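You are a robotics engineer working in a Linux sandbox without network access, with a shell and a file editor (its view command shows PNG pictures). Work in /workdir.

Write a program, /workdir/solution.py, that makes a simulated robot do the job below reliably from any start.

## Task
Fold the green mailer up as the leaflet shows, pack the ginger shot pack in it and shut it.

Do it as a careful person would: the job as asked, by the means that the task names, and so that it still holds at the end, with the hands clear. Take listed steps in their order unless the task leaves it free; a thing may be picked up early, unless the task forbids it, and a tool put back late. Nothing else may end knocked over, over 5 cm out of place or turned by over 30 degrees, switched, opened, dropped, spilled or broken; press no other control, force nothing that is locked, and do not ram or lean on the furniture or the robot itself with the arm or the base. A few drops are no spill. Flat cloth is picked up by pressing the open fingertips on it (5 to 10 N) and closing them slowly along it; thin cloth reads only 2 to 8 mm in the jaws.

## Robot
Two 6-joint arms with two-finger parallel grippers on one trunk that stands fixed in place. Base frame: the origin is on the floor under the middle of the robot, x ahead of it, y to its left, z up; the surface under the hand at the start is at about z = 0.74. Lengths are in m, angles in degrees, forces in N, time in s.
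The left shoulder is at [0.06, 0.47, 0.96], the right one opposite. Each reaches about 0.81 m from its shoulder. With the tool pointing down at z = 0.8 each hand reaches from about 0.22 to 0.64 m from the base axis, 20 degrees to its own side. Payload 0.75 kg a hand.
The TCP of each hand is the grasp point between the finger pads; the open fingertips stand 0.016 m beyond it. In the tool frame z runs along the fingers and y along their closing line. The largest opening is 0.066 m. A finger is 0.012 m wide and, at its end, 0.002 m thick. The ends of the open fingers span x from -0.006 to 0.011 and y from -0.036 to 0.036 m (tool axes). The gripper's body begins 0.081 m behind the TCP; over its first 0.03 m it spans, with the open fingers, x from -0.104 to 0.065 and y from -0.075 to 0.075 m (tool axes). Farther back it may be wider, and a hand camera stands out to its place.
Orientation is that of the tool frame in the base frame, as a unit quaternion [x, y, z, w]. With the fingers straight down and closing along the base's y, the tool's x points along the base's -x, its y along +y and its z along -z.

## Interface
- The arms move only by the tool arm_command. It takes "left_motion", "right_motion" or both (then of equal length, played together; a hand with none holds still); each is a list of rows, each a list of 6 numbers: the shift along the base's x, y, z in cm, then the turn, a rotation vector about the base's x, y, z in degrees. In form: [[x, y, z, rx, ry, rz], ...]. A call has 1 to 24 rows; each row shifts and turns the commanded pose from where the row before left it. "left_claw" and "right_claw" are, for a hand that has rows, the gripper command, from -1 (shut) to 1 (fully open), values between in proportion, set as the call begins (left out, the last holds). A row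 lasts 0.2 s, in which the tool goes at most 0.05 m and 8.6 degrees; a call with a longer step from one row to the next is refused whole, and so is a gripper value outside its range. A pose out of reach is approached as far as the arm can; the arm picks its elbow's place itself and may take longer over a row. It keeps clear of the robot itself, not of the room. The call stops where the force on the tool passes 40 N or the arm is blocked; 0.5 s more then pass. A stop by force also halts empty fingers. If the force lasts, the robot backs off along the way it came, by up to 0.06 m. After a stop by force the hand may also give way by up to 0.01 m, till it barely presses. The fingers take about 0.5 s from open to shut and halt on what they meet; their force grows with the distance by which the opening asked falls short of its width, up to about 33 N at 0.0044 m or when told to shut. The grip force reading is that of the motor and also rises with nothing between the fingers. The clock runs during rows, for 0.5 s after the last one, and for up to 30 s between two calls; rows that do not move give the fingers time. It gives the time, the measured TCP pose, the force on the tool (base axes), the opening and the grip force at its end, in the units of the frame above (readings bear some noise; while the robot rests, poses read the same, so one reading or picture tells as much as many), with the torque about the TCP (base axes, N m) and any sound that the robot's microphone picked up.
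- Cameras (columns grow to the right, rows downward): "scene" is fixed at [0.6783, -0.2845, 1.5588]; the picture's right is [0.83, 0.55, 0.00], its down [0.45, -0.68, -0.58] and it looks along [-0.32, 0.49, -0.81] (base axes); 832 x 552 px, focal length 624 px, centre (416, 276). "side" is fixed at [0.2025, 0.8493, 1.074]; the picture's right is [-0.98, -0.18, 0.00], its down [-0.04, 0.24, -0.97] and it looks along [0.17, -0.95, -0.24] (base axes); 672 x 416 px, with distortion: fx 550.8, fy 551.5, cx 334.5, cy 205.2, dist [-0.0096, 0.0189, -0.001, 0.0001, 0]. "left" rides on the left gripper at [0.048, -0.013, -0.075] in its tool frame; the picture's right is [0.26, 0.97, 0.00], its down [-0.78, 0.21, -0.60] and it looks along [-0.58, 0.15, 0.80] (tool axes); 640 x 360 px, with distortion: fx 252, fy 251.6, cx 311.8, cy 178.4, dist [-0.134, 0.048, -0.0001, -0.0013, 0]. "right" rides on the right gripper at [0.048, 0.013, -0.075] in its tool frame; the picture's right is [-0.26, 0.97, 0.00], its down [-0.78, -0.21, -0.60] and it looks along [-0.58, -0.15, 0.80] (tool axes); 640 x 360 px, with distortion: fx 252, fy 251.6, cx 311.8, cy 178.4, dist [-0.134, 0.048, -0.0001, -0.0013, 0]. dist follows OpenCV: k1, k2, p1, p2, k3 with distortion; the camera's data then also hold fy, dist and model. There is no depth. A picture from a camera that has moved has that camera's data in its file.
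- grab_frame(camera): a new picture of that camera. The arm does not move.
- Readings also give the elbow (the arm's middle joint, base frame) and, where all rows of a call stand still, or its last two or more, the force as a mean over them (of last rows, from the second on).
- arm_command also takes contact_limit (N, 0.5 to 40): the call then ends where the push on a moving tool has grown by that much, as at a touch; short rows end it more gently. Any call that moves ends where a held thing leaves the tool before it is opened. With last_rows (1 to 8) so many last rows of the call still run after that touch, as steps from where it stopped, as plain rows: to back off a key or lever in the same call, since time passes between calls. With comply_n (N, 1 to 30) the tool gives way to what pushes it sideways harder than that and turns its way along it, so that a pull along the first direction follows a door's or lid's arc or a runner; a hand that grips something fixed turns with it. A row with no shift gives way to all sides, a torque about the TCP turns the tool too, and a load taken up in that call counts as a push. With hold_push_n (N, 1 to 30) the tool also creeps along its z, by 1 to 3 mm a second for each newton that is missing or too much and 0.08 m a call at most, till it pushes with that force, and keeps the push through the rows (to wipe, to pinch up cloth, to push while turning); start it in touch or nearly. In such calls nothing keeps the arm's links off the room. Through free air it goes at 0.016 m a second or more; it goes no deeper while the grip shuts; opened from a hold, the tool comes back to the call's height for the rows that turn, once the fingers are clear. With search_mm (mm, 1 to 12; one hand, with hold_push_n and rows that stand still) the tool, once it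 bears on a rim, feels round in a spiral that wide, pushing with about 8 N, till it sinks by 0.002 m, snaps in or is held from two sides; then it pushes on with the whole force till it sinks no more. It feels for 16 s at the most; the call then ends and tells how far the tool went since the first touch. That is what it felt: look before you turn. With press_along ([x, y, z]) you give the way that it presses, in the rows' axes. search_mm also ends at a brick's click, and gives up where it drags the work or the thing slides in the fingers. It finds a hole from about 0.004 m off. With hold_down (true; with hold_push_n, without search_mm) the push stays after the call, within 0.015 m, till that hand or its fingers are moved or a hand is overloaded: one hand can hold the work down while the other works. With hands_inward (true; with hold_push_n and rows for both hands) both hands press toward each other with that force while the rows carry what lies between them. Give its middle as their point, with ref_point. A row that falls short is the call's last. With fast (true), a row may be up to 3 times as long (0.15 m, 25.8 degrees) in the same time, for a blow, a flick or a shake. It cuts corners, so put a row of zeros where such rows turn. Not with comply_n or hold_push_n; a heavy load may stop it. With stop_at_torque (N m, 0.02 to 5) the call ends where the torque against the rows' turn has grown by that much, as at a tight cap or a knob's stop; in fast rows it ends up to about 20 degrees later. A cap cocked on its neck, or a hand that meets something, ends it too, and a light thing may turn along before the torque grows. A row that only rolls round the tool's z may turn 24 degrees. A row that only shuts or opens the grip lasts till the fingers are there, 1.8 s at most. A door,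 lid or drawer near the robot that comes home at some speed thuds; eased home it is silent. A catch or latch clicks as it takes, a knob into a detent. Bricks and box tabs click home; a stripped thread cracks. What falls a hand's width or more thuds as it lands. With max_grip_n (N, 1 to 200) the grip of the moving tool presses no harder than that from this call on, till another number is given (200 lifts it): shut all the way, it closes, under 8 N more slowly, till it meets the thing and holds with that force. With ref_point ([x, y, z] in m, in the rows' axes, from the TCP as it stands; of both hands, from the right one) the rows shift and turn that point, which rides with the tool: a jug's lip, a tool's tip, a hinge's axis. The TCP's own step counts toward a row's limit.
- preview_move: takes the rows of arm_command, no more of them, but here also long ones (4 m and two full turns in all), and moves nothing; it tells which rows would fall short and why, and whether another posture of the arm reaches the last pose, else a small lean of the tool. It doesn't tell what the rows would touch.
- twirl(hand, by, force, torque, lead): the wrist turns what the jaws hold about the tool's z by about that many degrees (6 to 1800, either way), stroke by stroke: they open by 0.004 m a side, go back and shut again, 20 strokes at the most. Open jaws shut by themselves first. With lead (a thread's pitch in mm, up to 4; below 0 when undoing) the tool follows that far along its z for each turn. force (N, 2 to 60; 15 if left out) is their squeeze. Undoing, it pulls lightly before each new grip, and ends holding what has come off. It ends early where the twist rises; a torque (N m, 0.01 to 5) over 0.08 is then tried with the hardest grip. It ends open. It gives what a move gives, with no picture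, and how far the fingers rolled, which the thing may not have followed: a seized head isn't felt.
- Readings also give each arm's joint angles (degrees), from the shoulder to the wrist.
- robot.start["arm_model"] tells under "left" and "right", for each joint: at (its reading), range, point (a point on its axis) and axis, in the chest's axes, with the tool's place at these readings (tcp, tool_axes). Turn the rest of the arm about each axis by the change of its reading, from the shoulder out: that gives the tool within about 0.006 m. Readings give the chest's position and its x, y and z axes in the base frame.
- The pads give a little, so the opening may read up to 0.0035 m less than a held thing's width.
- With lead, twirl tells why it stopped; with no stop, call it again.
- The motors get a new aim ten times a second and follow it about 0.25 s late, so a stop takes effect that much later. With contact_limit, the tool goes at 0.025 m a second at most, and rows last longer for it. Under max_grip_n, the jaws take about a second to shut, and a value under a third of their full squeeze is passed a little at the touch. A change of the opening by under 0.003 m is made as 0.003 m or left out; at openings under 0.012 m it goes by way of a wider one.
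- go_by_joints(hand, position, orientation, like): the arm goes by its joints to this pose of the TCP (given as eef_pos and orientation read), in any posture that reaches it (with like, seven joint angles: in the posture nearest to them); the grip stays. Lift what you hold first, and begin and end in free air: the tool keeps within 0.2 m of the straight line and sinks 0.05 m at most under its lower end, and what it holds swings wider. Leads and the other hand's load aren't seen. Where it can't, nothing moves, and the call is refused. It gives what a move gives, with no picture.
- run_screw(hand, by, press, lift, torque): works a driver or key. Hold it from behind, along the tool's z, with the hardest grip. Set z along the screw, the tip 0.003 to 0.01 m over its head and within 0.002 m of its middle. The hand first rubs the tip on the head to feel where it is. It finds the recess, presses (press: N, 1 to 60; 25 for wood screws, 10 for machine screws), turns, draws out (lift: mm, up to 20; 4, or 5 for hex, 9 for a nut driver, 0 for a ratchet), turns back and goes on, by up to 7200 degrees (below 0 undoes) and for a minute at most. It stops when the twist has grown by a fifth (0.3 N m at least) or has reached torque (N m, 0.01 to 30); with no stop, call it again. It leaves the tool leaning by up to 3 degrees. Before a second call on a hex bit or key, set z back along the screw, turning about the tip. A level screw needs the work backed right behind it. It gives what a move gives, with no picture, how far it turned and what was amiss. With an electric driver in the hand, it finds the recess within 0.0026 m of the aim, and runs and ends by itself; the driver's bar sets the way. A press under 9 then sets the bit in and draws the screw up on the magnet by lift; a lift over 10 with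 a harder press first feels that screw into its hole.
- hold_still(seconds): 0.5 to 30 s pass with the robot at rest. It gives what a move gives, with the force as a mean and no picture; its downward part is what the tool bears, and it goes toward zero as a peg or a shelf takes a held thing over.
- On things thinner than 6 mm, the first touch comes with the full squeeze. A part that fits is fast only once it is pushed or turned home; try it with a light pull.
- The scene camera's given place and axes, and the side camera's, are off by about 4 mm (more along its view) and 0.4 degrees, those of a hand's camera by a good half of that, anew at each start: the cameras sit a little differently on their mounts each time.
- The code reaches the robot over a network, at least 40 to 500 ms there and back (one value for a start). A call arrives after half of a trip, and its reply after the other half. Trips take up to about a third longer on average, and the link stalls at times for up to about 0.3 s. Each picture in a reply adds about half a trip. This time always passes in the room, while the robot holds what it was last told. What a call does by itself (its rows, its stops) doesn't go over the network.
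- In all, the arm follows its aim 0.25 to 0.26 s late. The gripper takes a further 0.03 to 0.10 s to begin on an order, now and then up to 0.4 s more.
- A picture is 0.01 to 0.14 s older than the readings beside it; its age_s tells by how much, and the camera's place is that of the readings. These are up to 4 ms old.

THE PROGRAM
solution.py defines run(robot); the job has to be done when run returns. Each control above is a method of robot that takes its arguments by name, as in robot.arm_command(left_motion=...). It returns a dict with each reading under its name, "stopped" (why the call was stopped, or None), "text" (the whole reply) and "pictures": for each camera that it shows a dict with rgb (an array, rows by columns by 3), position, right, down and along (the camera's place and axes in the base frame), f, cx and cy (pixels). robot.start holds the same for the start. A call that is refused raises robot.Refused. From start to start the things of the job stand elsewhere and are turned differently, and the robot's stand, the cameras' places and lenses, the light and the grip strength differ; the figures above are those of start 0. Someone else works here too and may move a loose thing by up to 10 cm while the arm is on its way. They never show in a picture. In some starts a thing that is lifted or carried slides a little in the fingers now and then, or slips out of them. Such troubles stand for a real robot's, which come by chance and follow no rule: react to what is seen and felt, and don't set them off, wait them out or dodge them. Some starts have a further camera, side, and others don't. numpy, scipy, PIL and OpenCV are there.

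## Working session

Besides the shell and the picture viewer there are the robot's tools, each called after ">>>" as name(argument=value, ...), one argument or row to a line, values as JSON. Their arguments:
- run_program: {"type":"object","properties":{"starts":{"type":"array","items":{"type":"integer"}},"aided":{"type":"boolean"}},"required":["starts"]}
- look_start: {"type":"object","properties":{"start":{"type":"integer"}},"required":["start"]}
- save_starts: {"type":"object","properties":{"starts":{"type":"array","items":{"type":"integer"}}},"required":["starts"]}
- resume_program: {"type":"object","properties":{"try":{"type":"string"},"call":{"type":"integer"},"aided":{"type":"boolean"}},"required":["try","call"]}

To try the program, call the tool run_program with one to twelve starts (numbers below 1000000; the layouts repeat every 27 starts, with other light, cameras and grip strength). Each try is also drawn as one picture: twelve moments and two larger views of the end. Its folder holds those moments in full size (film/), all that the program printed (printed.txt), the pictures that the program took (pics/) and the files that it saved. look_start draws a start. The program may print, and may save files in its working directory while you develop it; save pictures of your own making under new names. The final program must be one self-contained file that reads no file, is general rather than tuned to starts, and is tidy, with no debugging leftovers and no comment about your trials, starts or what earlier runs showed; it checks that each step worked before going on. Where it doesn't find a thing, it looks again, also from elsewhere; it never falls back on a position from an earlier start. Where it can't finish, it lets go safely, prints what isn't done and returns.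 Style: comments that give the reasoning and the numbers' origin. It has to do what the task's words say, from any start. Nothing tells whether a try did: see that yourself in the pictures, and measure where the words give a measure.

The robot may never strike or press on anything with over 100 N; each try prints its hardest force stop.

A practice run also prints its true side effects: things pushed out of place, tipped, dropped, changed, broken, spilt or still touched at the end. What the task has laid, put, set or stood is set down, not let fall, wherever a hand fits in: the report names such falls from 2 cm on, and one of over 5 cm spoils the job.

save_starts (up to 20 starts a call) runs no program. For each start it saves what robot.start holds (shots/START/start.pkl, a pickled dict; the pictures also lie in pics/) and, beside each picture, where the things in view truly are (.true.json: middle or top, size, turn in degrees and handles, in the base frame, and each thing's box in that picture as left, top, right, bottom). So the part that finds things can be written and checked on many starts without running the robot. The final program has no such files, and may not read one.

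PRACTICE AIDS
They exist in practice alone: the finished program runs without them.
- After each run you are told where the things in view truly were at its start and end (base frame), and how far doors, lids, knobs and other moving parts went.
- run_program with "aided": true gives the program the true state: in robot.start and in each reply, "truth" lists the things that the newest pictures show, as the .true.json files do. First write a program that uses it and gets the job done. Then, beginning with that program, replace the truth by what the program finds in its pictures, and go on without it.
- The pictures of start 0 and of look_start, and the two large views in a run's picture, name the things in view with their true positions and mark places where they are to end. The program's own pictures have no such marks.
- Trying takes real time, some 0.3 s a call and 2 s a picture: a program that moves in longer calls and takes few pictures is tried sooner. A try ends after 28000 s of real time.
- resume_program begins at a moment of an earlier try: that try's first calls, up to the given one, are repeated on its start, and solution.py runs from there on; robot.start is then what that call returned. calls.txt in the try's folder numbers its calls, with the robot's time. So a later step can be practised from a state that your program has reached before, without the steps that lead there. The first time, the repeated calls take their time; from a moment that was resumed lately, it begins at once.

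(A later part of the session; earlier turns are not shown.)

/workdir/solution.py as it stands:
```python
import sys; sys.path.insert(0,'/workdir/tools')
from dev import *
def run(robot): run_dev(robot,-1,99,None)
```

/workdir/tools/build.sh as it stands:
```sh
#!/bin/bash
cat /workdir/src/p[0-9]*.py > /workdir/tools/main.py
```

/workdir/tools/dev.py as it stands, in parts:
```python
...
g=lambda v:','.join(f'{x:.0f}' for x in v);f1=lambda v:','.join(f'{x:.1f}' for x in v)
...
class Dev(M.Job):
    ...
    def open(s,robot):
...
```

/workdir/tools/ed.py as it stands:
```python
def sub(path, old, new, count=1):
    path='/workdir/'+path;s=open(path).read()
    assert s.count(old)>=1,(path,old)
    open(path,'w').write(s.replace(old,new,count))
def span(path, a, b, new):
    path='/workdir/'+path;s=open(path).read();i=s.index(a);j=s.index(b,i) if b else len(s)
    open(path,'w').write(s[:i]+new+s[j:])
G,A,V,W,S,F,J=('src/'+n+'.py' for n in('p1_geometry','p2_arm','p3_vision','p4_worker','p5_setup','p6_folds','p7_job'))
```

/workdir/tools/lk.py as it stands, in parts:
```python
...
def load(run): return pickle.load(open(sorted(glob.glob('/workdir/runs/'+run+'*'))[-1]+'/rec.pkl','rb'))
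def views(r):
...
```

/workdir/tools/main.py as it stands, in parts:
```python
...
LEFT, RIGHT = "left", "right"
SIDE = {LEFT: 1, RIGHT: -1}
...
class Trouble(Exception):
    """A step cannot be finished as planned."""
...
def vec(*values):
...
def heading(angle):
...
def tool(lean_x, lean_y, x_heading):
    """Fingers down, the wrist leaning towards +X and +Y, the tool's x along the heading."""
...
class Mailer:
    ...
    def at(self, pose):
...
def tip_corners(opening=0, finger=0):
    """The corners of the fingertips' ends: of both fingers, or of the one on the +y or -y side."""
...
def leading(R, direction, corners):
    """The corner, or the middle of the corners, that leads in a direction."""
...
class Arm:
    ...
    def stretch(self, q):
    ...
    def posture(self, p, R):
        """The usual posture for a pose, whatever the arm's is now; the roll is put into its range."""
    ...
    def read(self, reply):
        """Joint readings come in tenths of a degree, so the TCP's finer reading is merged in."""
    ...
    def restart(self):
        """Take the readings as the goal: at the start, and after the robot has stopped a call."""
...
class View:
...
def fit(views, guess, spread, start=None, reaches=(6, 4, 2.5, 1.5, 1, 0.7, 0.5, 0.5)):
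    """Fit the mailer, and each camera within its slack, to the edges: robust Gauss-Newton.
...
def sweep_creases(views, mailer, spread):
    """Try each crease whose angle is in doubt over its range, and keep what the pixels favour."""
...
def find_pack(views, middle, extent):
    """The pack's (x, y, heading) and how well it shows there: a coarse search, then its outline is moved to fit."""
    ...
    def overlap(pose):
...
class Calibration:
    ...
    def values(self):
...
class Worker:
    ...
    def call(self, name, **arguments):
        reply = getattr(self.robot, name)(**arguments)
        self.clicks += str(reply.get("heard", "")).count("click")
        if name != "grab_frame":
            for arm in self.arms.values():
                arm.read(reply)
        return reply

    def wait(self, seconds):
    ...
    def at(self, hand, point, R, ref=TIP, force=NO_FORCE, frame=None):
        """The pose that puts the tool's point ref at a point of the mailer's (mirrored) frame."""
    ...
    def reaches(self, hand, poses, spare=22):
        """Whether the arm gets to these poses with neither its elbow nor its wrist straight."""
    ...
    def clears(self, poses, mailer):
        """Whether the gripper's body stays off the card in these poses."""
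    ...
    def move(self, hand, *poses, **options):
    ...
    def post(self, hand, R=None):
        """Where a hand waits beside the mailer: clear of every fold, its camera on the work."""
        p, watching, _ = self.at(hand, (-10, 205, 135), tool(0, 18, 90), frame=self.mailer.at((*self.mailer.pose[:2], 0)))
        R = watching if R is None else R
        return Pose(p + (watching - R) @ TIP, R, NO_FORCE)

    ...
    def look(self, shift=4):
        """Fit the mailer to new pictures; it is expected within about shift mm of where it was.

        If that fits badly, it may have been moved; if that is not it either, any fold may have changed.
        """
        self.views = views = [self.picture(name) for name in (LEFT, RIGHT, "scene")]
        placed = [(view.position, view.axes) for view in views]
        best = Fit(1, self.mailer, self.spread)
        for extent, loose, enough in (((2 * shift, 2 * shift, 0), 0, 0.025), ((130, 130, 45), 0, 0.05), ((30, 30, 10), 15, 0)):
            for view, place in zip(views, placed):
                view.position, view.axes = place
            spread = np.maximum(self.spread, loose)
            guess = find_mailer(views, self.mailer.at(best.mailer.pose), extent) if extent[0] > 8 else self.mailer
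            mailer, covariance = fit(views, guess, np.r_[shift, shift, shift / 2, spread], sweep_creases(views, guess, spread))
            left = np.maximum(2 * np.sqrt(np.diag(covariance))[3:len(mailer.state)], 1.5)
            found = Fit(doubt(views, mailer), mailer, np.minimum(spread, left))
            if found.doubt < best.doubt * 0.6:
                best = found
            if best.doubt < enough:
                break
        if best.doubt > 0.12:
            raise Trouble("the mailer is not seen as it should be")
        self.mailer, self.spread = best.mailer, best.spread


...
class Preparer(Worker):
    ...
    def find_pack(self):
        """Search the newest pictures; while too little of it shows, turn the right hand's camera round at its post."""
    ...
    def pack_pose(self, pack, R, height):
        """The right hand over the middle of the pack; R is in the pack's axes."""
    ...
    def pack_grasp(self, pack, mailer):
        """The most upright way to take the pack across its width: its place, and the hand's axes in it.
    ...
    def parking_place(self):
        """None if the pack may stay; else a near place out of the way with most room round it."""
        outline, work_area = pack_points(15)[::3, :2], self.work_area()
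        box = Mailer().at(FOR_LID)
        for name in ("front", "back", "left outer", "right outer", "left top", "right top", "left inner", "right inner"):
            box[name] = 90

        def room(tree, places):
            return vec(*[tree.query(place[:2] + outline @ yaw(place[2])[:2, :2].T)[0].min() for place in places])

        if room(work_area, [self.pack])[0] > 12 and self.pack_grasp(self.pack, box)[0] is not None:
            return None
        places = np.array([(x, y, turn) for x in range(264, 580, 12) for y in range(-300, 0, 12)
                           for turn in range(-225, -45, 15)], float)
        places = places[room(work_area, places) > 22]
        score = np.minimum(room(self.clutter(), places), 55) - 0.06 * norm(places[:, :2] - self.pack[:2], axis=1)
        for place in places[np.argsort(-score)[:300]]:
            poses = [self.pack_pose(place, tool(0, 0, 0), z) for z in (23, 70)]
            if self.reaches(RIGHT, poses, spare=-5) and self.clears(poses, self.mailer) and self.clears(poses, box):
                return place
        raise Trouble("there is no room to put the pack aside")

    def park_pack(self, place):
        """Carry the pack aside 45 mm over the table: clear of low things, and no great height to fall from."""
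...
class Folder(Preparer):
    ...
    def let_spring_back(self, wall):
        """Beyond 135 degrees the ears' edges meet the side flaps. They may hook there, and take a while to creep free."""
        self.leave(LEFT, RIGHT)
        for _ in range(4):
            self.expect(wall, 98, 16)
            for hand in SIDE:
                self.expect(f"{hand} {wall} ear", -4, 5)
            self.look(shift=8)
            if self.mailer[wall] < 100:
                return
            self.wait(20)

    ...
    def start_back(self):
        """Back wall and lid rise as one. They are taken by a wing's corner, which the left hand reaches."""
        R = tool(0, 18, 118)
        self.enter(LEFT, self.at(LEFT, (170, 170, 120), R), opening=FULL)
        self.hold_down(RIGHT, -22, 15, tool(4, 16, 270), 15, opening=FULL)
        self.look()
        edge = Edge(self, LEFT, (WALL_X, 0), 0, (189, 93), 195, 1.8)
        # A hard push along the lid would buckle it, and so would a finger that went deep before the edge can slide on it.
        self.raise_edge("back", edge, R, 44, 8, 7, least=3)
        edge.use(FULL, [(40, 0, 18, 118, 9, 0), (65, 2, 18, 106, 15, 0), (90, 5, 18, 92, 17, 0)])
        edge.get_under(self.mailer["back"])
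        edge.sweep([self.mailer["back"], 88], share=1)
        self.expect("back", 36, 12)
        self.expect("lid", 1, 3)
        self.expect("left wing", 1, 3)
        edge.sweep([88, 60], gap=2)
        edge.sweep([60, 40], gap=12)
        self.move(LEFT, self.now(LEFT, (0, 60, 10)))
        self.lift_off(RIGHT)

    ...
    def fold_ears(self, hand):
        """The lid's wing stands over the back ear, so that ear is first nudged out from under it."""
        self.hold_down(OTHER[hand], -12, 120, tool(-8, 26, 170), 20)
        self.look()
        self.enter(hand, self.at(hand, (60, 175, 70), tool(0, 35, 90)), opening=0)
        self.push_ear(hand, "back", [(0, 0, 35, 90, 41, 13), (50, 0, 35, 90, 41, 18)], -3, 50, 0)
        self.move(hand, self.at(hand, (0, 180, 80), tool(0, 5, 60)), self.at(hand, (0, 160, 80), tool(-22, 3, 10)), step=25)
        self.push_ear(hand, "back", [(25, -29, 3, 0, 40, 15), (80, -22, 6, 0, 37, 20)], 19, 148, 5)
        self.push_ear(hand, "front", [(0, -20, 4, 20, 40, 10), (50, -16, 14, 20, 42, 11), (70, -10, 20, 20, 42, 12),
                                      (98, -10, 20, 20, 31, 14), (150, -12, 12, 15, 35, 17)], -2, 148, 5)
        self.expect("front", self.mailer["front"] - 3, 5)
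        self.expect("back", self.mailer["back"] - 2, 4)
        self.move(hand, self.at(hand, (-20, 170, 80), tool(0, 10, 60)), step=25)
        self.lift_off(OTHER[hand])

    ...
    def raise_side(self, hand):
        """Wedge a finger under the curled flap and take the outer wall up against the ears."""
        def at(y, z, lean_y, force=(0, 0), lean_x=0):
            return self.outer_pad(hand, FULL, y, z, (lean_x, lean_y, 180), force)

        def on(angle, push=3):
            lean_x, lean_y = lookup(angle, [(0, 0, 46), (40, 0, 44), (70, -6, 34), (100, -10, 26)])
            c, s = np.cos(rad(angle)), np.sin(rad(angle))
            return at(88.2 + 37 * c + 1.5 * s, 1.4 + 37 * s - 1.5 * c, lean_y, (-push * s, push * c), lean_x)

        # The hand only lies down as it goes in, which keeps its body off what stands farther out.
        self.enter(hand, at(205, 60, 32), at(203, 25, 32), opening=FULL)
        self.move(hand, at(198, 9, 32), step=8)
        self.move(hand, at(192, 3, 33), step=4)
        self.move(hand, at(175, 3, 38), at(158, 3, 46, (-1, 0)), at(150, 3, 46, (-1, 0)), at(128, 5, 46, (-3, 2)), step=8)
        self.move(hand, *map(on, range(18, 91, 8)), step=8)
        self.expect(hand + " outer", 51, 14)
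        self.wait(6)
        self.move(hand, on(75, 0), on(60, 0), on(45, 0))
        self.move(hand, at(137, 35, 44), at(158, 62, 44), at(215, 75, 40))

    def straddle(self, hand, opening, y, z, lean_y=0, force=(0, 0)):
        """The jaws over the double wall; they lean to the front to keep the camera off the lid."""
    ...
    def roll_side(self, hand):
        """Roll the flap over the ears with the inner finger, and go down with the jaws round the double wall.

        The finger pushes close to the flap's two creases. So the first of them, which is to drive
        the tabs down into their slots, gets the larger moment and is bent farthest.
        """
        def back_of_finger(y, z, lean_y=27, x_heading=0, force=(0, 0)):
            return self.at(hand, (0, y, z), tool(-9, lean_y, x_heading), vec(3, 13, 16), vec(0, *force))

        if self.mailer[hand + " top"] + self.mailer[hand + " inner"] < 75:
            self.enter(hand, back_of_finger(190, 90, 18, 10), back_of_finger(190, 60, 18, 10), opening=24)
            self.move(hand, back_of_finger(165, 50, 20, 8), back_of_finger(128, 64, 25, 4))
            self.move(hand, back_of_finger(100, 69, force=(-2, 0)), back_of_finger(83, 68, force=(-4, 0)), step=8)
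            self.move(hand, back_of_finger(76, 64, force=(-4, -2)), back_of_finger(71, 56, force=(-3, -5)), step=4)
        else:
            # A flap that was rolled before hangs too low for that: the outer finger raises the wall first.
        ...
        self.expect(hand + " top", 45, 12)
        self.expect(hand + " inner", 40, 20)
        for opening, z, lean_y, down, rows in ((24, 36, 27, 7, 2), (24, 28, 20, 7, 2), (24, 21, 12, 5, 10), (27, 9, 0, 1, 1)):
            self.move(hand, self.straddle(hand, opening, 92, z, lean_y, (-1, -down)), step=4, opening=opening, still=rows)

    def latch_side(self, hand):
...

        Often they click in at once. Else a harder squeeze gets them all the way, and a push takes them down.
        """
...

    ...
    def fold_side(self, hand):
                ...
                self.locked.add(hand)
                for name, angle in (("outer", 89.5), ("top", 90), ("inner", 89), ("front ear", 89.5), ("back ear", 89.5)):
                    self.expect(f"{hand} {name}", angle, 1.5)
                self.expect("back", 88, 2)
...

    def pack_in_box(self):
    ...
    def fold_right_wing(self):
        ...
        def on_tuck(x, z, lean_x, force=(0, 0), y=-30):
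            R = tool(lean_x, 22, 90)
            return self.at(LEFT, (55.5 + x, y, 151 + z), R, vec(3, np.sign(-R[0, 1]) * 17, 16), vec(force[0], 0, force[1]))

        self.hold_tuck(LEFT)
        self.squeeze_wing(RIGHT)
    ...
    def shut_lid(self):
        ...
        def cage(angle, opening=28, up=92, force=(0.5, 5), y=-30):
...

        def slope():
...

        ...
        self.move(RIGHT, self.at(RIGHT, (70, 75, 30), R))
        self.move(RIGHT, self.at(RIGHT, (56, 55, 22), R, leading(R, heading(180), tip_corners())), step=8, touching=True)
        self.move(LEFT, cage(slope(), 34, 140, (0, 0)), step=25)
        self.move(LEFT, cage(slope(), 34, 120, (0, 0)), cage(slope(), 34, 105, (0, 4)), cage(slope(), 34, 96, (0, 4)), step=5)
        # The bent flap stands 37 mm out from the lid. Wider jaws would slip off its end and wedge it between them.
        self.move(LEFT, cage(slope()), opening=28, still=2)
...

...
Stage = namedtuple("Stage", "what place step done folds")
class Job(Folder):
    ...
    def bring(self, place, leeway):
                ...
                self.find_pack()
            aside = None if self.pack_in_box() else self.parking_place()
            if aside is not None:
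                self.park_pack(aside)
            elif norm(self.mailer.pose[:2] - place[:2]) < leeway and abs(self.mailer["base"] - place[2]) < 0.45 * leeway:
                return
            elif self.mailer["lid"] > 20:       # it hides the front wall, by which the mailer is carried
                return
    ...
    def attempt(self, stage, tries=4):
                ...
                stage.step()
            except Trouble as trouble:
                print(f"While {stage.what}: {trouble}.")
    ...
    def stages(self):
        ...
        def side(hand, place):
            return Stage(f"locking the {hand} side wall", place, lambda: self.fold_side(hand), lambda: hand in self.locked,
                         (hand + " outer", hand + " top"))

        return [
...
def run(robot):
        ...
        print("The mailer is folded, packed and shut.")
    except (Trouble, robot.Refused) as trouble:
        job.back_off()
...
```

```bash
cd /workdir; cat src/p3_vision.py; awk 'length>120{print FILENAME": "FNR": "length}' src/*.py
```

```text
# ---------------------------------------------------------------- vision

# Colours are told by their chroma, log(G/R) and log(B/G), which stays the same in light and shade.
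# A camera's cast shifts all of them alike, so the others are counted from the wood's.
WOOD, GREEN, GREY = vec(-0.27, -0.38), vec(0.63, 0.05), vec(0.2, 0.25)


def chroma(rgb):
    return np.diff(np.log(rgb + 6.0))


def wood_chroma(rgb):
    """The wood's chroma in a camera: the cast under which most wood, card and grey show at once."""
    rgb = cv2.GaussianBlur(rgb, (0, 0), 2)[::4, ::4]
    colours = cKDTree(chroma(rgb[(rgb[..., 1] > 35) & (rgb.max(-1) < 250)]))
    casts = np.mgrid[-0.44:0.45:0.02, -0.44:0.45:0.02].reshape(2, -1).T
    counts = [colours.query_ball_point(WOOD + casts + offset, 0.05, return_length=True) for offset in (0, GREEN, GREY)]
    return WOOD + casts[np.argmax((1, 0.7, 0.5) @ np.log(np.array(counts) + 30) - 2 * norm(casts, axis=1))]


class View:
    """A picture without distortion, its pixels sorted by colour, and where it was taken from."""

    BORDER = 50     # room for the corners, which move outwards as the distortion goes

    def __init__(self, name, picture, wood, q, fingers):
        self.name, self.q, self.f = name, q, picture["f"]
        self.given = (np.array(picture["position"]) * 1000,
                      nearest_rotation(np.column_stack([picture[k] for k in ("right", "down", "along")])))
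        self.position, self.axes = self.given
        self.slack = np.ones(6)
        # The robot's pixel coordinates begin at a pixel's corner, OpenCV's at its middle.
        centre = vec(picture["cx"], picture["cy"]) - 0.5
        self.centre = centre + self.BORDER
        before = np.array([[self.f, 0, centre[0]], [0, picture.get("fy", self.f), centre[1]], [0, 0, 1]])
        after = np.array([[self.f, 0, self.centre[0]], [0, self.f, self.centre[1]], [0, 0, 1]])
        self.size = np.array(picture["rgb"].shape[1::-1]) + 2 * self.BORDER
        maps = cv2.initUndistortRectifyMap(before, np.array(picture.get("dist", np.zeros(5)), float), None,
                                           after, tuple(self.size.tolist()), cv2.CV_32FC1)
        rgb = cv2.remap(cv2.GaussianBlur(picture["rgb"].astype(np.float32), (0, 0), 0.8), *maps, cv2.INTER_LINEAR)
        # A hand's own fingers shine with the wood's colour, so they are blacked out.
        for finger in fingers:
            rgb[self.hull(finger)] = 0
        self.sort_colours(rgb, wood)

    def sort_colours(self, rgb, origin):
        """The pack's yellow lies at (0, -0.75). Dark grey is the robot, which may hide anything and counts for nothing."""
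        a, b = np.moveaxis(chroma(rgb) - np.float32(origin), -1, 0)
        light, clipped = rgb[..., 1], rgb[..., 0] > 245
        for radius in (0.15, 0.1):
            wood = (np.hypot(a, b) < radius) & (light > 35) & ~clipped
            if wood.sum() > 3000:
                a, b = a - np.median(a[wood]), b - np.median(b[wood])
        wood_light = np.median(light[wood]) if wood.sum() > 3000 else 110
        # Where red is clipped, things look greener than they are; the card is never that bright.
        a = np.where(clipped, np.minimum(a, np.where(light < 225, 0.1, 0.25)), a)
        green = (a > 0.4) & (light > 14)
        self.wood = (np.abs(a) < 0.13) & (np.abs(b) < 0.16) & (light > 22)
        # In bright light the yellow's red and green are clipped, which makes it paler.
        self.yellow = (b < -0.28) & (a < 0.3) & (light > 25) | (b < -0.1) & ~green & (light > 225)
        white = ~green & (b > 0.12) & (light > wood_light * 1.1)
        self.card = green.astype(np.int8) - (self.wood | white)
        self.pack = 2 * self.yellow.astype(np.int8) + white - 2 * (self.wood | green).astype(np.int8)
        self.find_edges(a, rgb[..., 1] - rgb[..., 0])

    def find_edges(self, greenness, excess):
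        """Where card meets wood or white, to a fraction of a pixel, with the outward normals."""
        contours = cv2.findContours((greenness > 0.36).astype(np.uint8), cv2.RETR_LIST, cv2.CHAIN_APPROX_NONE)[0]
        pixels = np.vstack([c[::2, 0] for c in contours if len(c) > 25] + [np.zeros((1, 2), int)])
        smooth = cv2.GaussianBlur(greenness, (0, 0), 1.5)
        normals = -np.stack(np.gradient(smooth)[::-1], -1)[pixels[:, 1], pixels[:, 0]]
        normals /= norm(normals, axis=1)[:, None] + 1e-9
        across = (pixels[:, None] + normals[:, None] * np.arange(-4, 4.1, 0.5)[:, None]).transpose(2, 0, 1)[::-1]
        kind = map_coordinates(self.card, across, order=0)
        good = (kind[:, :3] > 0).all(1) & (kind[:, -3:] < 0).all(1)
        # G - R mixes linearly in a blurred edge, so its mean across the edge tells where that is.
        profile = map_coordinates(excess, across, order=1)
        inside, outside = profile[:, :3].mean(1, keepdims=True), profile[:, -3:].mean(1, keepdims=True)
        share = np.clip((profile - outside) / np.maximum(inside - outside, 1), 0, 1)
        self.edges = (pixels + normals * (share.sum(1, keepdims=True) / 2 - 4.25))[good]
        self.normals = normals[good]

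    def project(self, points):
        local = (points - self.position) @ self.axes
        return self.centre + self.f * local[..., :2] / np.maximum(local[..., 2:], 1), local[..., 2]

    def sample(self, image, points):
        """The image's value at each point; zero outside the picture."""
        pixels, depth = self.project(points)
        pixels = np.clip(np.round(pixels), 0, self.size - 1).astype(int)
        return image[pixels[..., 1], pixels[..., 0]] * (depth > 5)

    def cover(self, faces):
        """The pixels that these faces cover."""
        mask = np.zeros(self.size[::-1], np.uint8)
        for face in faces:
            pixels, depth = self.project(face)
            if (depth > 10).sum() > 2:
                cv2.fillPoly(mask, [np.round(pixels[depth > 10] * 16).astype(np.int32)], 1, shift=4)
        return mask

    def hull(self, points):
        """The pixels that a convex body covers."""
        pixels, depth = self.project(points)
        mask = np.zeros(self.size[::-1], np.uint8)
        if depth.min() > 10:
            cv2.fillConvexPoly(mask, cv2.convexHull(np.round(pixels * 16).astype(np.int32)), 1, shift=4)
        return mask > 0

    def votes(self, mailer):
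        """How many pixels under the model speak for it, and how many against."""
        under = self.card[self.cover(mailer.faces(self.position)) > 0]
        return vec(np.count_nonzero(under > 0), np.count_nonzero(under < 0))

    def match(self, mailer, reach):
        """Pair the picture's edges with the model's outline.

        Gives each pair's distance in pixels, the pixels per mm there, and how the distance changes
        with the mailer's state and with a shift and turn of the camera.
        """
        R, t = mailer.frames()
        faces = mailer.faces(self.position)
        points = np.vstack(faces)
        along = np.vstack([directions @ Ri.T for (_, directions), Ri in zip(RIMS, R)])
        points += along * 0.7
        pixels, depth = self.project(points)
        tangents = self.project(points + along)[0] - pixels
        facing = np.sign(np.einsum("ij,ij->i", R[:, :, 2], self.position - t))[OWNER]
        normals = tangents[:, ::-1] * [-1, 1] * (facing / (norm(tangents, axis=1) + 1e-9))[:, None]
        beyond = np.round(pixels + 2.5 * normals).astype(int)
        outline = np.flatnonzero((depth > 15) & (beyond >= 0).all(1) & (beyond < self.size).all(1))
        outline = outline[self.cover(faces)[beyond[outline, 1], beyond[outline, 0]] == 0]
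        if len(outline) == 0 or len(self.edges) == 0:
            return np.zeros(0), np.ones(0), np.zeros((0, len(mailer.state))), np.zeros((0, 6))
        # A difference in direction counts as a distance, so that corners pair with the right side.
        weight = 5 + 2 * reach * self.f / np.median(depth[outline])
        tree = cKDTree(np.c_[pixels[outline], normals[outline] * weight])
        nearest = outline[tree.query(np.c_[self.edges, self.normals * weight])[1]]
        scale, offset = self.f / depth[nearest], pixels[nearest] - self.edges
        good = ((norm(offset, axis=1) < (3 * reach + 2) * scale + 2)
                & (np.einsum("ij,ij->i", normals[nearest], self.normals) > 0.8))
        i, scale = nearest[good], scale[good]
        slant = -np.einsum("ij,ij->i", normals[i], pixels[i] - self.centre) / self.f
        gradient = np.c_[normals[i], slant] * scale[:, None] @ self.axes.T
        axes, pivots = np.einsum("ijk,ik->ij", R, AXES), np.einsum("ijk,ik->ij", R, PIVOTS) + t
        by_angle = np.cross(points[i], gradient) @ axes.T - gradient @ np.cross(axes, pivots).T
        return (np.einsum("ij,ij->i", normals[i], offset[good]), scale,
                np.c_[gradient[:, :2], rad(by_angle) * MOVED_BY[OWNER[i]]],
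                -np.c_[gradient, np.cross(points[i] - self.position, gradient)])


def fit(views, guess, spread, start=None, reaches=(6, 4, 2.5, 1.5, 1, 0.7, 0.5, 0.5)):
    """Fit the mailer, and each camera within its slack, to the edges: robust Gauss-Newton.

    Gives the mailer and the covariance of its state and of the cameras' corrections.
    """
    n = len(guess.state)
    placed = [(view.position, view.axes) for view in views]
    prior = np.concatenate([spread] + [view.slack for view in views]) ** -2.0
    x = np.zeros(len(prior))
    if start is not None:
        x[:n] = start.state - guess.state
    for reach in reaches:
        H, g = np.diag(prior), prior * x
        for k, view in enumerate(views):
            error, scale, by_state, by_camera = view.match(Mailer(guess.state + x[:n]), reach)
            # Neighbouring edge points share their errors, so each counts as a fifth of a measurement.
            weight = 0.2 / ((reach * scale) ** 2 + 0.4 ** 2 + error ** 2)
            J, columns = np.c_[by_state, by_camera], np.r_[:n, n + 6 * k:n + 6 * k + 6]
            H[np.ix_(columns, columns)] += J.T @ (J * weight[:, None])
            g[columns] += J.T @ (weight * error)
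        x -= np.linalg.solve(H, g)
        for view, (position, axes), change in zip(views, placed, x[n:].reshape(-1, 6)):
            view.position, view.axes = position + change[:3], expm(change[3:]) @ axes
    return Mailer(guess.state + x[:n]), np.linalg.inv(H)


def search(score, middle, extent, step, rounds=4):
    """The (x, y, turn) with the best score: a grid, then finer grids round its best point."""
    best, extent, step = np.array(middle, float), np.array(extent, float), np.array(step, float)
    for _ in range(rounds):
        xs, ys, turns = (c + s * np.arange(-int(e / s), int(e / s) + 1) for c, e, s in zip(best, extent, step))
        shifts = np.array([(x, y, 0) for x in xs for y in ys])
        scores = np.array([score(shifts, turn) for turn in turns])
        i, j = np.unravel_index(scores.argmax(), scores.shape)
        best, extent, step = vec(*shifts[j, :2], turns[i]), step * 1.01, step / 2
    return best


def find_mailer(views, mailer, extent):
    """Slide the mailer, folded as it is, to where it covers most card and least wood."""
    points = mailer.at((0, 0, 0)).points()[::3]

    def score(shifts, turn):
        placed = shifts[:, None] + points @ yaw(turn).T
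        return sum(view.sample(view.card, placed).sum(1) for view in views)

    return mailer.at(search(score, mailer.pose, extent, (16, 16, 10)))


def doubt(views, mailer):
    """The share of bare wood under the model; 1 if hardly any card is there. White may be print or pack."""
    card = wood = 0
    for view in views:
        faces = mailer.faces(view.position)
        # From very near, the card's brown cut edge fills much of the picture and would pass for wood.
        if norm(np.vstack(faces) - view.position, axis=1).min() > 55:
            under = view.cover(faces) > 0
            card, wood = card + np.count_nonzero(view.card[under] > 0), wood + np.count_nonzero(view.wood[under])
    return wood / (card + wood) if card > 2000 else 1.0


def sweep_creases(views, mailer, spread):
    """Try each crease whose angle is in doubt over its range, and keep what the pixels favour."""
    best = Mailer(mailer.state)
    for name, sigma in zip(list(PANELS)[1:], spread):
        if sigma >= 8:
            trials = []
            for change in np.linspace(-3, 3, 19):
                best[name] = max(mailer[name] + change * sigma, 0)
                card, other = sum(view.votes(best) for view in views)
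                trials.append((card - other - 15 * change ** 2, best[name]))
            best[name] = max(trials)[1]
    return best


def pack_points(spacing):
    """Points of the pack, without the pale strip low on its long sides, which looks like wood."""
    xs, ys = (np.linspace(-1, 1, int(size / spacing) + 2) * size / 2 for size in PACK_SIZE[:2])
    return np.array([p for x in xs for y in ys for p in ((x, y, PACK_SIZE[2]), (x, y, 11), (x, y / 2, 0))]) + UP * TABLE


def pack_corners(pose):
    return pack_points(200) @ yaw(pose[2]).T + vec(*pose[:2], 0)


def pack_shown(views, pose):
    """The share of the pack's outline that yellow fills in the best view, less wood's share in the worst.

    It is 0.5 to 0.75 where the pack is seen whole, and under 0.3 for a sliver or another yellow thing.
    """
    shares = [(0, 0)]
    for view in views:
        mask = view.hull(pack_corners(pose))
        if mask.sum() > 300:
            area = cv2.contourArea(cv2.convexHull(view.project(pack_corners(pose))[0].astype(np.float32)))
            shares.append((view.yellow[mask].sum() / area, view.wood[mask].sum() / area))
    return np.max(shares, 0) @ (1, -1)


def same_place(a, b):
    return norm(a[:2] - b[:2]) < 30 and abs(wrap(a[2] - b[2], 180)) < 15


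def find_pack(views, middle, extent):
    """The pack's (x, y, heading) and how well it shows there: a coarse search, then its outline is moved to fit."""
    points = pack_points(20)

    def score(shifts, turn):
        placed = shifts[:, None] + points @ yaw(turn).T
        return sum((2 * view.sample(view.yellow, placed).astype(int) - view.sample(view.wood, placed)).sum(1)
                   for view in views)

    def overlap(pose):
        return sum(view.pack[view.hull(pack_corners(pose))].sum() for view in views)

    pose = search(score, (*middle, 0), (*extent, 90), (16, 16, 15), rounds=2)
    best = overlap(pose)
    for step in (6, 6, 6, 3, 3, 3, 1.5, 1.5, 0.7, 0.7):
        # Along, across, round its middle and round either end.
        for along, across, turn in np.array([(1, 0, 0), (0, 1, 0), (0, 0, 1), (0, 0.5, 0.5), (0, 0.5, -0.5)]) * step:
            move = yaw(pose[2]) @ vec(along, across, turn)
            best, pose = max((best, pose), *((overlap(p), p) for p in (pose + move, pose - move)), key=lambda pair: pair[0])
    return pose, pack_shown(views, pose)


Sample = namedtuple("Sample", "view blank position axes whiten")


class Calibration:
    """Finds the errors of the arms and of the scene camera from pictures of the flat blank.

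    Each picture tells where its camera is relative to the blank. The blank's place is unknown
    too, once for each place where it has lain.
    """

    SCENE_SPREAD = np.repeat([5, 0.008], 3)
    SLOP = np.repeat([0.5, 0.003], 3)       # what the arms' error model leaves unexplained

    def __init__(self, arms):
        self.arms, self.scene = arms, np.zeros(6)
        self.blanks, self.samples = [], []

    def values(self):
        return np.concatenate([self.arms[LEFT].calibration, self.arms[RIGHT].calibration, self.scene, *self.blanks])

    def adopt(self, x):
        self.arms[LEFT].calibration, self.arms[RIGHT].calibration, self.scene = x[:18], x[18:36], x[36:42]
        self.blanks = list(x[42:].reshape(-1, 3))

    def camera(self, view, x=None):
        x = self.values() if x is None else x
        if view.name == "scene":
            return view.given[0] + x[36:39], expm(x[39:42]) @ view.given[1]
        return self.arms[view.name].camera(view.q, *view.given, x[:18] if view.name == LEFT else x[18:36])

    def add(self, view):
        """Measure a picture against the blank's newest place, if enough of its outline is seen."""
        view.slack = np.repeat([20, 0.1], 3) if view.name in SIDE else self.SCENE_SPREAD * 2
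        blank = find_mailer([view], Mailer().at(self.blanks[-1]), (50, 50, 11))
        fixed = np.full(len(blank.state), 1e-3)
        _, covariance = fit([view], blank, fixed, reaches=(15, 10, 7, 5, 3, 2, 1, 0.7, 0.5, 0.5))
        if doubt([view], blank) < 0.04 and len(view.match(blank, 0.5)[0]) > 120:
            into = np.kron(np.eye(2), blank.axes.T)
            covariance = into @ covariance[-6:, -6:] @ into.T + np.diag(self.SLOP ** 2) * (view.name in SIDE)
            self.samples.append(Sample(view, len(self.blanks) - 1, blank.axes.T @ (view.position - blank.centre),
                                       blank.axes.T @ view.axes, np.linalg.inv(np.linalg.cholesky(covariance))))

    def misfits(self, x):
        """For each picture, six differences between prediction and measurement in standard deviations."""
        rows = []
        for view, k, position, axes, whiten in self.samples:
            blank = Mailer().at(x[42 + 3 * k:45 + 3 * k])
            p, R = self.camera(view, x)
            rows.append(whiten @ np.r_[blank.axes.T @ (p - blank.centre) - position, logm(blank.axes.T @ R @ axes.T)])
        return np.reshape(rows, (-1, 6))

    def solve(self):
        """Least squares, dropping the worst picture for as long as one clearly does not fit."""
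        spread = np.r_[Arm.SPREAD, Arm.SPREAD, self.SCENE_SPREAD]
        while self.samples:
            self.adopt(least_squares(lambda x: np.r_[self.misfits(x).ravel(), x[:42] / spread], self.values(),
                                     x_scale=np.r_[spread, [5, 5, 1] * len(self.blanks)], loss="soft_l1",
                                     f_scale=2, ftol=1e-4, max_nfev=20).x)
            misfit = np.sqrt((self.misfits(self.values()) ** 2).mean(1))
            if misfit.max() < 3:
                return
            del self.samples[misfit.argmax()]


src/p3_vision.py: 47: 123
src/p3_vision.py: 273: 124
src/p4_worker.py: 146: 122
src/p4_worker.py: 180: 127
src/p4_worker.py: 185: 127
src/p5_setup.py: 216: 121
src/p6_folds.py: 128: 122
src/p6_folds.py: 167: 122
src/p6_folds.py: 265: 124
src/p6_folds.py: 325: 122
src/p6_folds.py: 359: 126
src/p6_folds.py: 360: 122
src/p6_folds.py: 437: 122
src/p6_folds.py: 559: 123
src/p6_folds.py: 588: 121
src/p6_folds.py: 590: 126
src/p7_job.py: 49: 121
src/p7_job.py: 88: 123
```

```bash
cd /workdir; cp -r src /workdir/tools/src_084; python3 - <<'E'
import sys; sys.path.insert(0,'/workdir/tools')
from ed import *
# parking: check the grasp that will carry the pack there, too
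sub(S,'''        for place in places[np.argsort(-score)[:300]]:
            poses = [self.pack_pose(place, tool(0, 0, 0), z) for z in (23, 70)]
            if self.reaches(RIGHT, poses, spare=-5) and self.clears(poses, self.mailer) and self.clears(poses, box):
                return place
''','''        # The hand gets there leaning as it has gripped the pack, and later fetches it upright.
        upright, grasp = tool(0, 0, 0), self.pack_grasp(self.pack, self.mailer)[1]
        for place in places[np.argsort(-score)[:400]]:
            bring, fetch = ([self.pack_pose(place, R, z) for z in (23, 70)]
                            for R in (upright if grasp is None else grasp, upright))
            if self.reaches(RIGHT, bring + fetch, -5) and self.clears(bring, self.mailer) and self.clears(fetch, box):
                return place
''')
sub(W,'''        reply = getattr(self.robot, name)(**arguments)
''','''        try:
            reply = getattr(self.robot, name)(**arguments)
        except self.robot.Refused as refusal:
            for arm in self.arms.values():
                arm.restart()
            raise Trouble(f"the robot has refused a call ({refusal})") from refusal
''')
sub(J,'except (Trouble, robot.Refused) as trouble:','except Trouble as trouble:')
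# long lines
sub(V,'''"""The pack's yellow lies at (0, -0.75). Dark grey is the robot, which may hide anything and counts for nothing."""''',
 '''"""The pack's yellow lies at (0, -0.75). Dark grey is the robot: it may hide anything, so it does not count."""''')
sub(V,'''            best, pose = max((best, pose), *((overlap(p), p) for p in (pose + move, pose - move)), key=lambda pair: pair[0])
''','''            for moved in (pose + move, pose - move):
                best, pose = max((best, pose), (overlap(moved), moved), key=lambda pair: pair[0])
''')
sub(W,'''        p, watching, _ = self.at(hand, (-10, 205, 135), tool(0, 18, 90), frame=self.mailer.at((*self.mailer.pose[:2], 0)))
''','''        unturned = self.mailer.at((*self.mailer.pose[:2], 0))
        p, watching, _ = self.at(hand, (-10, 205, 135), tool(0, 18, 90), frame=unturned)
''')
sub(W,'''        for extent, loose, enough in (((2 * shift, 2 * shift, 0), 0, 0.025), ((130, 130, 45), 0, 0.05), ((30, 30, 10), 15, 0)):
''','''        searches = ((2 * shift, 2 * shift, 0), 0, 0.025), ((130, 130, 45), 0, 0.05), ((30, 30, 10), 15, 0)
        for extent, loose, enough in searches:
''')
sub(W,'''            mailer, covariance = fit(views, guess, np.r_[shift, shift, shift / 2, spread], sweep_creases(views, guess, spread))
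''','''            swept = sweep_creases(views, guess, spread)
            mailer, covariance = fit(views, guess, np.r_[shift, shift, shift / 2, spread], swept)
''')
sub(S,'''        """None if the pack may stay; else a near place out of the way with most room round it."""
''','''        """None if the pack may stay; else a near place out of the way with most room round it."""
''')
sub(S,'''        for name in ("front", "back", "left outer", "right outer", "left top", "right top", "left inner", "right inner"):
''','''        for name in ["front", "back"] + [f"{hand} {part}" for hand in SIDE for part in ("outer", "top", "inner")]:
''')
sub(F,'''"""Beyond 135 degrees the ears' edges meet the side flaps. They may hook there, and take a while to creep free."""''',
 '''"""Beyond 135 degrees the ears' edges meet the side flaps. They may hook there, and creep free only slowly."""''')
sub(F,'''        # A hard push along the lid would buckle it, and so would a finger that went deep before the edge can slide on it.
''','''        # A hard push along the lid would buckle it, as would a finger that went deep before the edge can slide on it.
''')
sub(F,'''        self.move(hand, self.at(hand, (0, 180, 80), tool(0, 5, 60)), self.at(hand, (0, 160, 80), tool(-22, 3, 10)), step=25)
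''','''        self.move(hand, self.at(hand, (0, 180, 80), tool(0, 5, 60)),
                  self.at(hand, (0, 160, 80), tool(-22, 3, 10)), step=25)
''')
sub(F,'''        self.move(hand, at(175, 3, 38), at(158, 3, 46, (-1, 0)), at(150, 3, 46, (-1, 0)), at(128, 5, 46, (-3, 2)), step=8)
''','''        self.move(hand, at(175, 3, 38), at(158, 3, 46, (-1, 0)), at(150, 3, 46, (-1, 0)),
                  at(128, 5, 46, (-3, 2)), step=8)
''')
sub(F,'''        for opening, z, lean_y, down, rows in ((24, 36, 27, 7, 2), (24, 28, 20, 7, 2), (24, 21, 12, 5, 10), (27, 9, 0, 1, 1)):
            self.move(hand, self.straddle(hand, opening, 92, z, lean_y, (-1, -down)), step=4, opening=opening, still=rows)
''','''        way_down = (24, 36, 27, 7, 2), (24, 28, 20, 7, 2), (24, 21, 12, 5, 10), (27, 9, 0, 1, 1)
        for opening, z, lean_y, down, rows in way_down:
            pose = self.straddle(hand, opening, 92, z, lean_y, (-1, -down))
            self.move(hand, pose, step=4, opening=opening, still=rows)
''')
sub(F,'''                for name, angle in (("outer", 89.5), ("top", 90), ("inner", 89), ("front ear", 89.5), ("back ear", 89.5)):
''','''                locked = ("outer", 89.5), ("top", 90), ("inner", 89), ("front ear", 89.5), ("back ear", 89.5)
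                for name, angle in locked:
''')
sub(F,'''            R = tool(lean_x, 22, 90)
            return self.at(LEFT, (55.5 + x, y, 151 + z), R, vec(3, np.sign(-R[0, 1]) * 17, 16), vec(force[0], 0, force[1]))
''','''            R = tool(lean_x, 22, 90)
            pad = vec(3, np.sign(-R[0, 1]) * 17, 16)
            return self.at(LEFT, (55.5 + x, y, 151 + z), R, pad, vec(force[0], 0, force[1]))
''')
sub(F,'''        self.move(RIGHT, self.at(RIGHT, (56, 55, 22), R, leading(R, heading(180), tip_corners())), step=8, touching=True)
''','''        behind = self.at(RIGHT, (56, 55, 22), R, leading(R, heading(180), tip_corners()))
        self.move(RIGHT, behind, step=8, touching=True)
''')
sub(F,'''        self.move(LEFT, cage(slope(), 34, 120, (0, 0)), cage(slope(), 34, 105, (0, 4)), cage(slope(), 34, 96, (0, 4)), step=5)
''','''        self.move(LEFT, *(cage(slope(), 34, up, (0, push)) for up, push in ((120, 0), (105, 4), (96, 4))), step=5)
''')
sub(F,'Often they click in at once. Else a harder squeeze gets them all the way, and a push takes them down.',
      'If they do not click in at once, a harder squeeze gets them all the way, and a push takes them down.')
sub(J,'''            aside = None if self.pack_in_box() else self.parking_place()
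            if aside is not None:
                self.park_pack(aside)
            elif norm(self.mailer.pose[:2] - place[:2]) < leeway and abs(self.mailer["base"] - place[2]) < 0.45 * leeway:
''','''            aside = None if self.pack_in_box() else self.parking_place()
            off = self.mailer.pose - place
            if aside is not None:
                self.park_pack(aside)
            elif norm(off[:2]) < leeway and abs(off[2]) < 0.45 * leeway:
''')
sub(J,'''            return Stage(f"locking the {hand} side wall", place, lambda: self.fold_side(hand), lambda: hand in self.locked,
                         (hand + " outer", hand + " top"))
''','''            return Stage(f"locking the {hand} side wall", place, lambda: self.fold_side(hand),
                         lambda: hand in self.locked, (hand + " outer", hand + " top"))
''')
E
awk 'length>120{print FILENAME": "FNR": "length}' src/*.py; tools/build.sh; python3 -c "
import sys; sys.path.insert(0,'tools'); import main; print('ok')"; python3 -m pyflakes tools/main.py 2>&1 | head; diff <(cat tools/src_084/p[0-9]*.py) tools/main.py | grep -c '^[<>]'
```

```text
ok
python3.13: No module named pyflakes
70
```

```bash
cd /workdir; cat tools/lk.py | head -30; ls runs/084_start316/ | head -20; sed -n 15,24p runs/084_start316/log.txt
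```

```text
"""lk.py run call [call..] : the look's pictures with the fitted (cyan) model; wrong pixels red"""
import sys,glob,pickle;sys.path.insert(0,'/workdir/tools')
from dev import *
import vis
def load(run): return pickle.load(open(sorted(glob.glob('/workdir/runs/'+run+'*'))[-1]+'/rec.pkl','rb'))
def views(r):
    V=[]
    for x in r['views']:
        v=View(x['name'],x['pic'],x.get('wood',WOOD),x['q'],x.get('fingers',()));v.position,v.axes=x['placed'];v.slack=x['slack'];v.pic=x['pic'];V.append(v)
    return V
def tile(v,m,edges=False):
    im=vis.overlay(vis.undist(v,v.pic),v,m,edges=edges);im[(v.cover(m.faces(v.position))>0)&(v.card<0)]=(0,0,255)
    return vis.crop(im,v,m.centre+UP*50,460,400,1.0) if v.name=='scene' else cv2.resize(im[30:-30,30:-30],(648,400),interpolation=cv2.INTER_AREA)
if __name__=='__main__':
    rec=load(sys.argv[1]);rows=[]
    for n in map(int,sys.argv[2:]):
        r=[r for r in rec if r['n']==n][0];V=views(r);m=Mailer(r['after']);fit(V,m,np.full(19,1e-3),reaches=(2,1,.5))
        print(n,[(v.name,g(v.votes(m))) for v in V]);rows.append(vis.label(np.hstack([tile(v,m) for v in V]),n))
    vis.sheet(rows,1)
calls.txt
film
film.png
log.txt
pics
printed.txt
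rec.pkl
solution.py
state_0.pkl
state_1.pkl
state_10.pkl
state_11.pkl
state_12.pkl
state_2.pkl
state_3.pkl
state_4.pkl
state_5.pkl
state_6.pkl
state_7.pkl
state_8.pkl
L 34 calibrate:1010 406,195,16 err -6.9,10.4,-0.8 doubt 0.001
CAL 12 misfit 0.77 off 9.8,-8.0,0.8 
   left -0.9,-0.7,0.2,1.0,0.1,-4.6 m 0.8,-0.2,1.9 b 8.0,-12.2,-5.2 
   right -0.5,-0.3,0.4,1.3,-2.1,-3.3 m 0.2,-0.9,1.3 b 6.2,-5.7,-1.8
== 0 call 34 clock 60 real 92
  SHOWN 34 bring:1900 0.66 520,-70,-58
PACK 520,-70,-58 err 1.6,1.6,0.2
PARK [ 576. -180. -225.]
  35 enter:894 r(-66,193,134) e(1,-1,-1) w66/0 | 0,0,0
. 36 enter:895 r(45,322,91) e(-1,1,1) w66/0 | 0,0,0
```

```bash
cd /workdir; cat > tools/pk_test.py <<'E'
import sys,glob,pickle,io;sys.path.insert(0,'/workdir/tools')
from lk import *
for d in sorted(glob.glob('/workdir/runs/08[34]_*')):
    txt=open(d+'/log.txt').read()
    if 'PARK' not in txt: continue
    j=pickle.load(open(d+'/state_0.pkl','rb'));j.log=io.StringIO();rec=pickle.load(open(d+'/rec.pkl','rb'))
    r=[r for r in rec if r['n']<=j.n][-1];j.views=views(r)
    pack,shown=M.find_pack(j.views,*TABLE_AREA)
    if shown<0.4: print(d[-12:],'not shown');continue
    j.pack=pack;t0=time.time()
    pl=M.Job.parking_place(j);t=time.time()-t0
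    old=[l for l in txt.split('\n') if l.startswith('PARK')][0]
    if pl is None: print(d[-12:],'stay',old);continue
    pk,R=j.pack_grasp(pack,j.mailer)
    if pk is None: print(d[-12:],g(pack),'pull first',pl,old);continue
    a=j.arms[RIGHT];P=j.pack_pose(pk,R,70);a.goal=a.posture(P.p,P.R);j.play=lambda paths,**k:setattr(a,'goal',paths[RIGHT][-1][0])
    try: j.move(RIGHT,j.pack_pose(pl,R,70),step=20);j.move(RIGHT,j.pack_pose(pl,R,23));res='ok stretch %.0f'%a.stretch(a.goal)
    except Trouble as e: res=repr(e)
    print(d[-12:],g(pk),'->',pl,old,res,f'{t:.1f}s')
E
python3 tools/pk_test.py
```

```text
083_start172 431,-107,-165 -> [ 516. -192. -135.] PARK [ 516. -204. -135.] ok stretch 535 0.6s
083_start211 384,-128,-170 -> [ 300. -192. -120.] PARK [ 300. -192. -105.] ok stretch 370 0.6s
083_start219 497,-171,-231 -> [ 528. -204.  -60.] PARK [ 540. -216.  -60.] ok stretch 538 0.6s
083_start227 stay PARK [ 564. -168. -225.]
083_start235 511,-61,-56 -> [ 564. -192.  -60.] PARK [ 564. -204.  -60.] ok stretch 548 0.6s
083_start240 510,-114,-134 -> [ 552. -156. -120.] PARK [ 552. -168. -135.] ok stretch 558 0.6s
083_start245 369,-101,-158 -> [ 492. -216. -150.] PARK [ 492. -228. -135.] ok stretch 513 0.6s
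083_start252 445,-100,-188 -> [ 492. -264.  -90.] PARK [ 492. -288.  -90.] ok stretch 476 0.5s
083_start258 474,-219,-77 -> [ 480. -228. -150.] PARK [ 492. -228. -135.] ok stretch 487 0.6s
083_start268 519,-8,-158 -> [ 552. -156. -150.] PARK [ 564. -168. -135.] ok stretch 496 0.7s
084_start297 397,-117,-174 -> [ 264. -144. -195.] PARK [ 264. -144. -195.] ok stretch 384 0.6s
084_start298 464,-214,-100 -> [ 468. -240. -180.] PARK [ 468. -228. -165.] ok stretch 471 0.6s
084_start299 not shown
084_start303 422,-127,-167 -> [ 468. -228. -165.] PARK [ 468. -228. -165.] ok stretch 477 0.7s
084_start305 394,-201,-110 -> [ 396. -240. -195.] PARK [ 396. -240. -180.] ok stretch 401 0.5s
084_start309 not shown
084_start310 552,-159,-60 -> [ 552. -168. -180.] PARK [ 552. -168. -180.] ok stretch 568 0.5s
084_start316 521,-69,-57 -> [ 576. -180.  -60.] PARK [ 576. -180. -225.] ok stretch 555 0.8s
084_start322 516,-8,-159 -> [ 276. -276.  -90.] PARK [ 276. -276.  -90.] ok stretch 243 0.5s
```

```bash
cd /workdir; tools/build.sh; cp tools/main.py solution.py; cp solution.py tools/final_085.py; grep -n -E "truth|open\(|pickle|/workdir" solution.py; wc -l solution.py
```

```text
1994 solution.py
```

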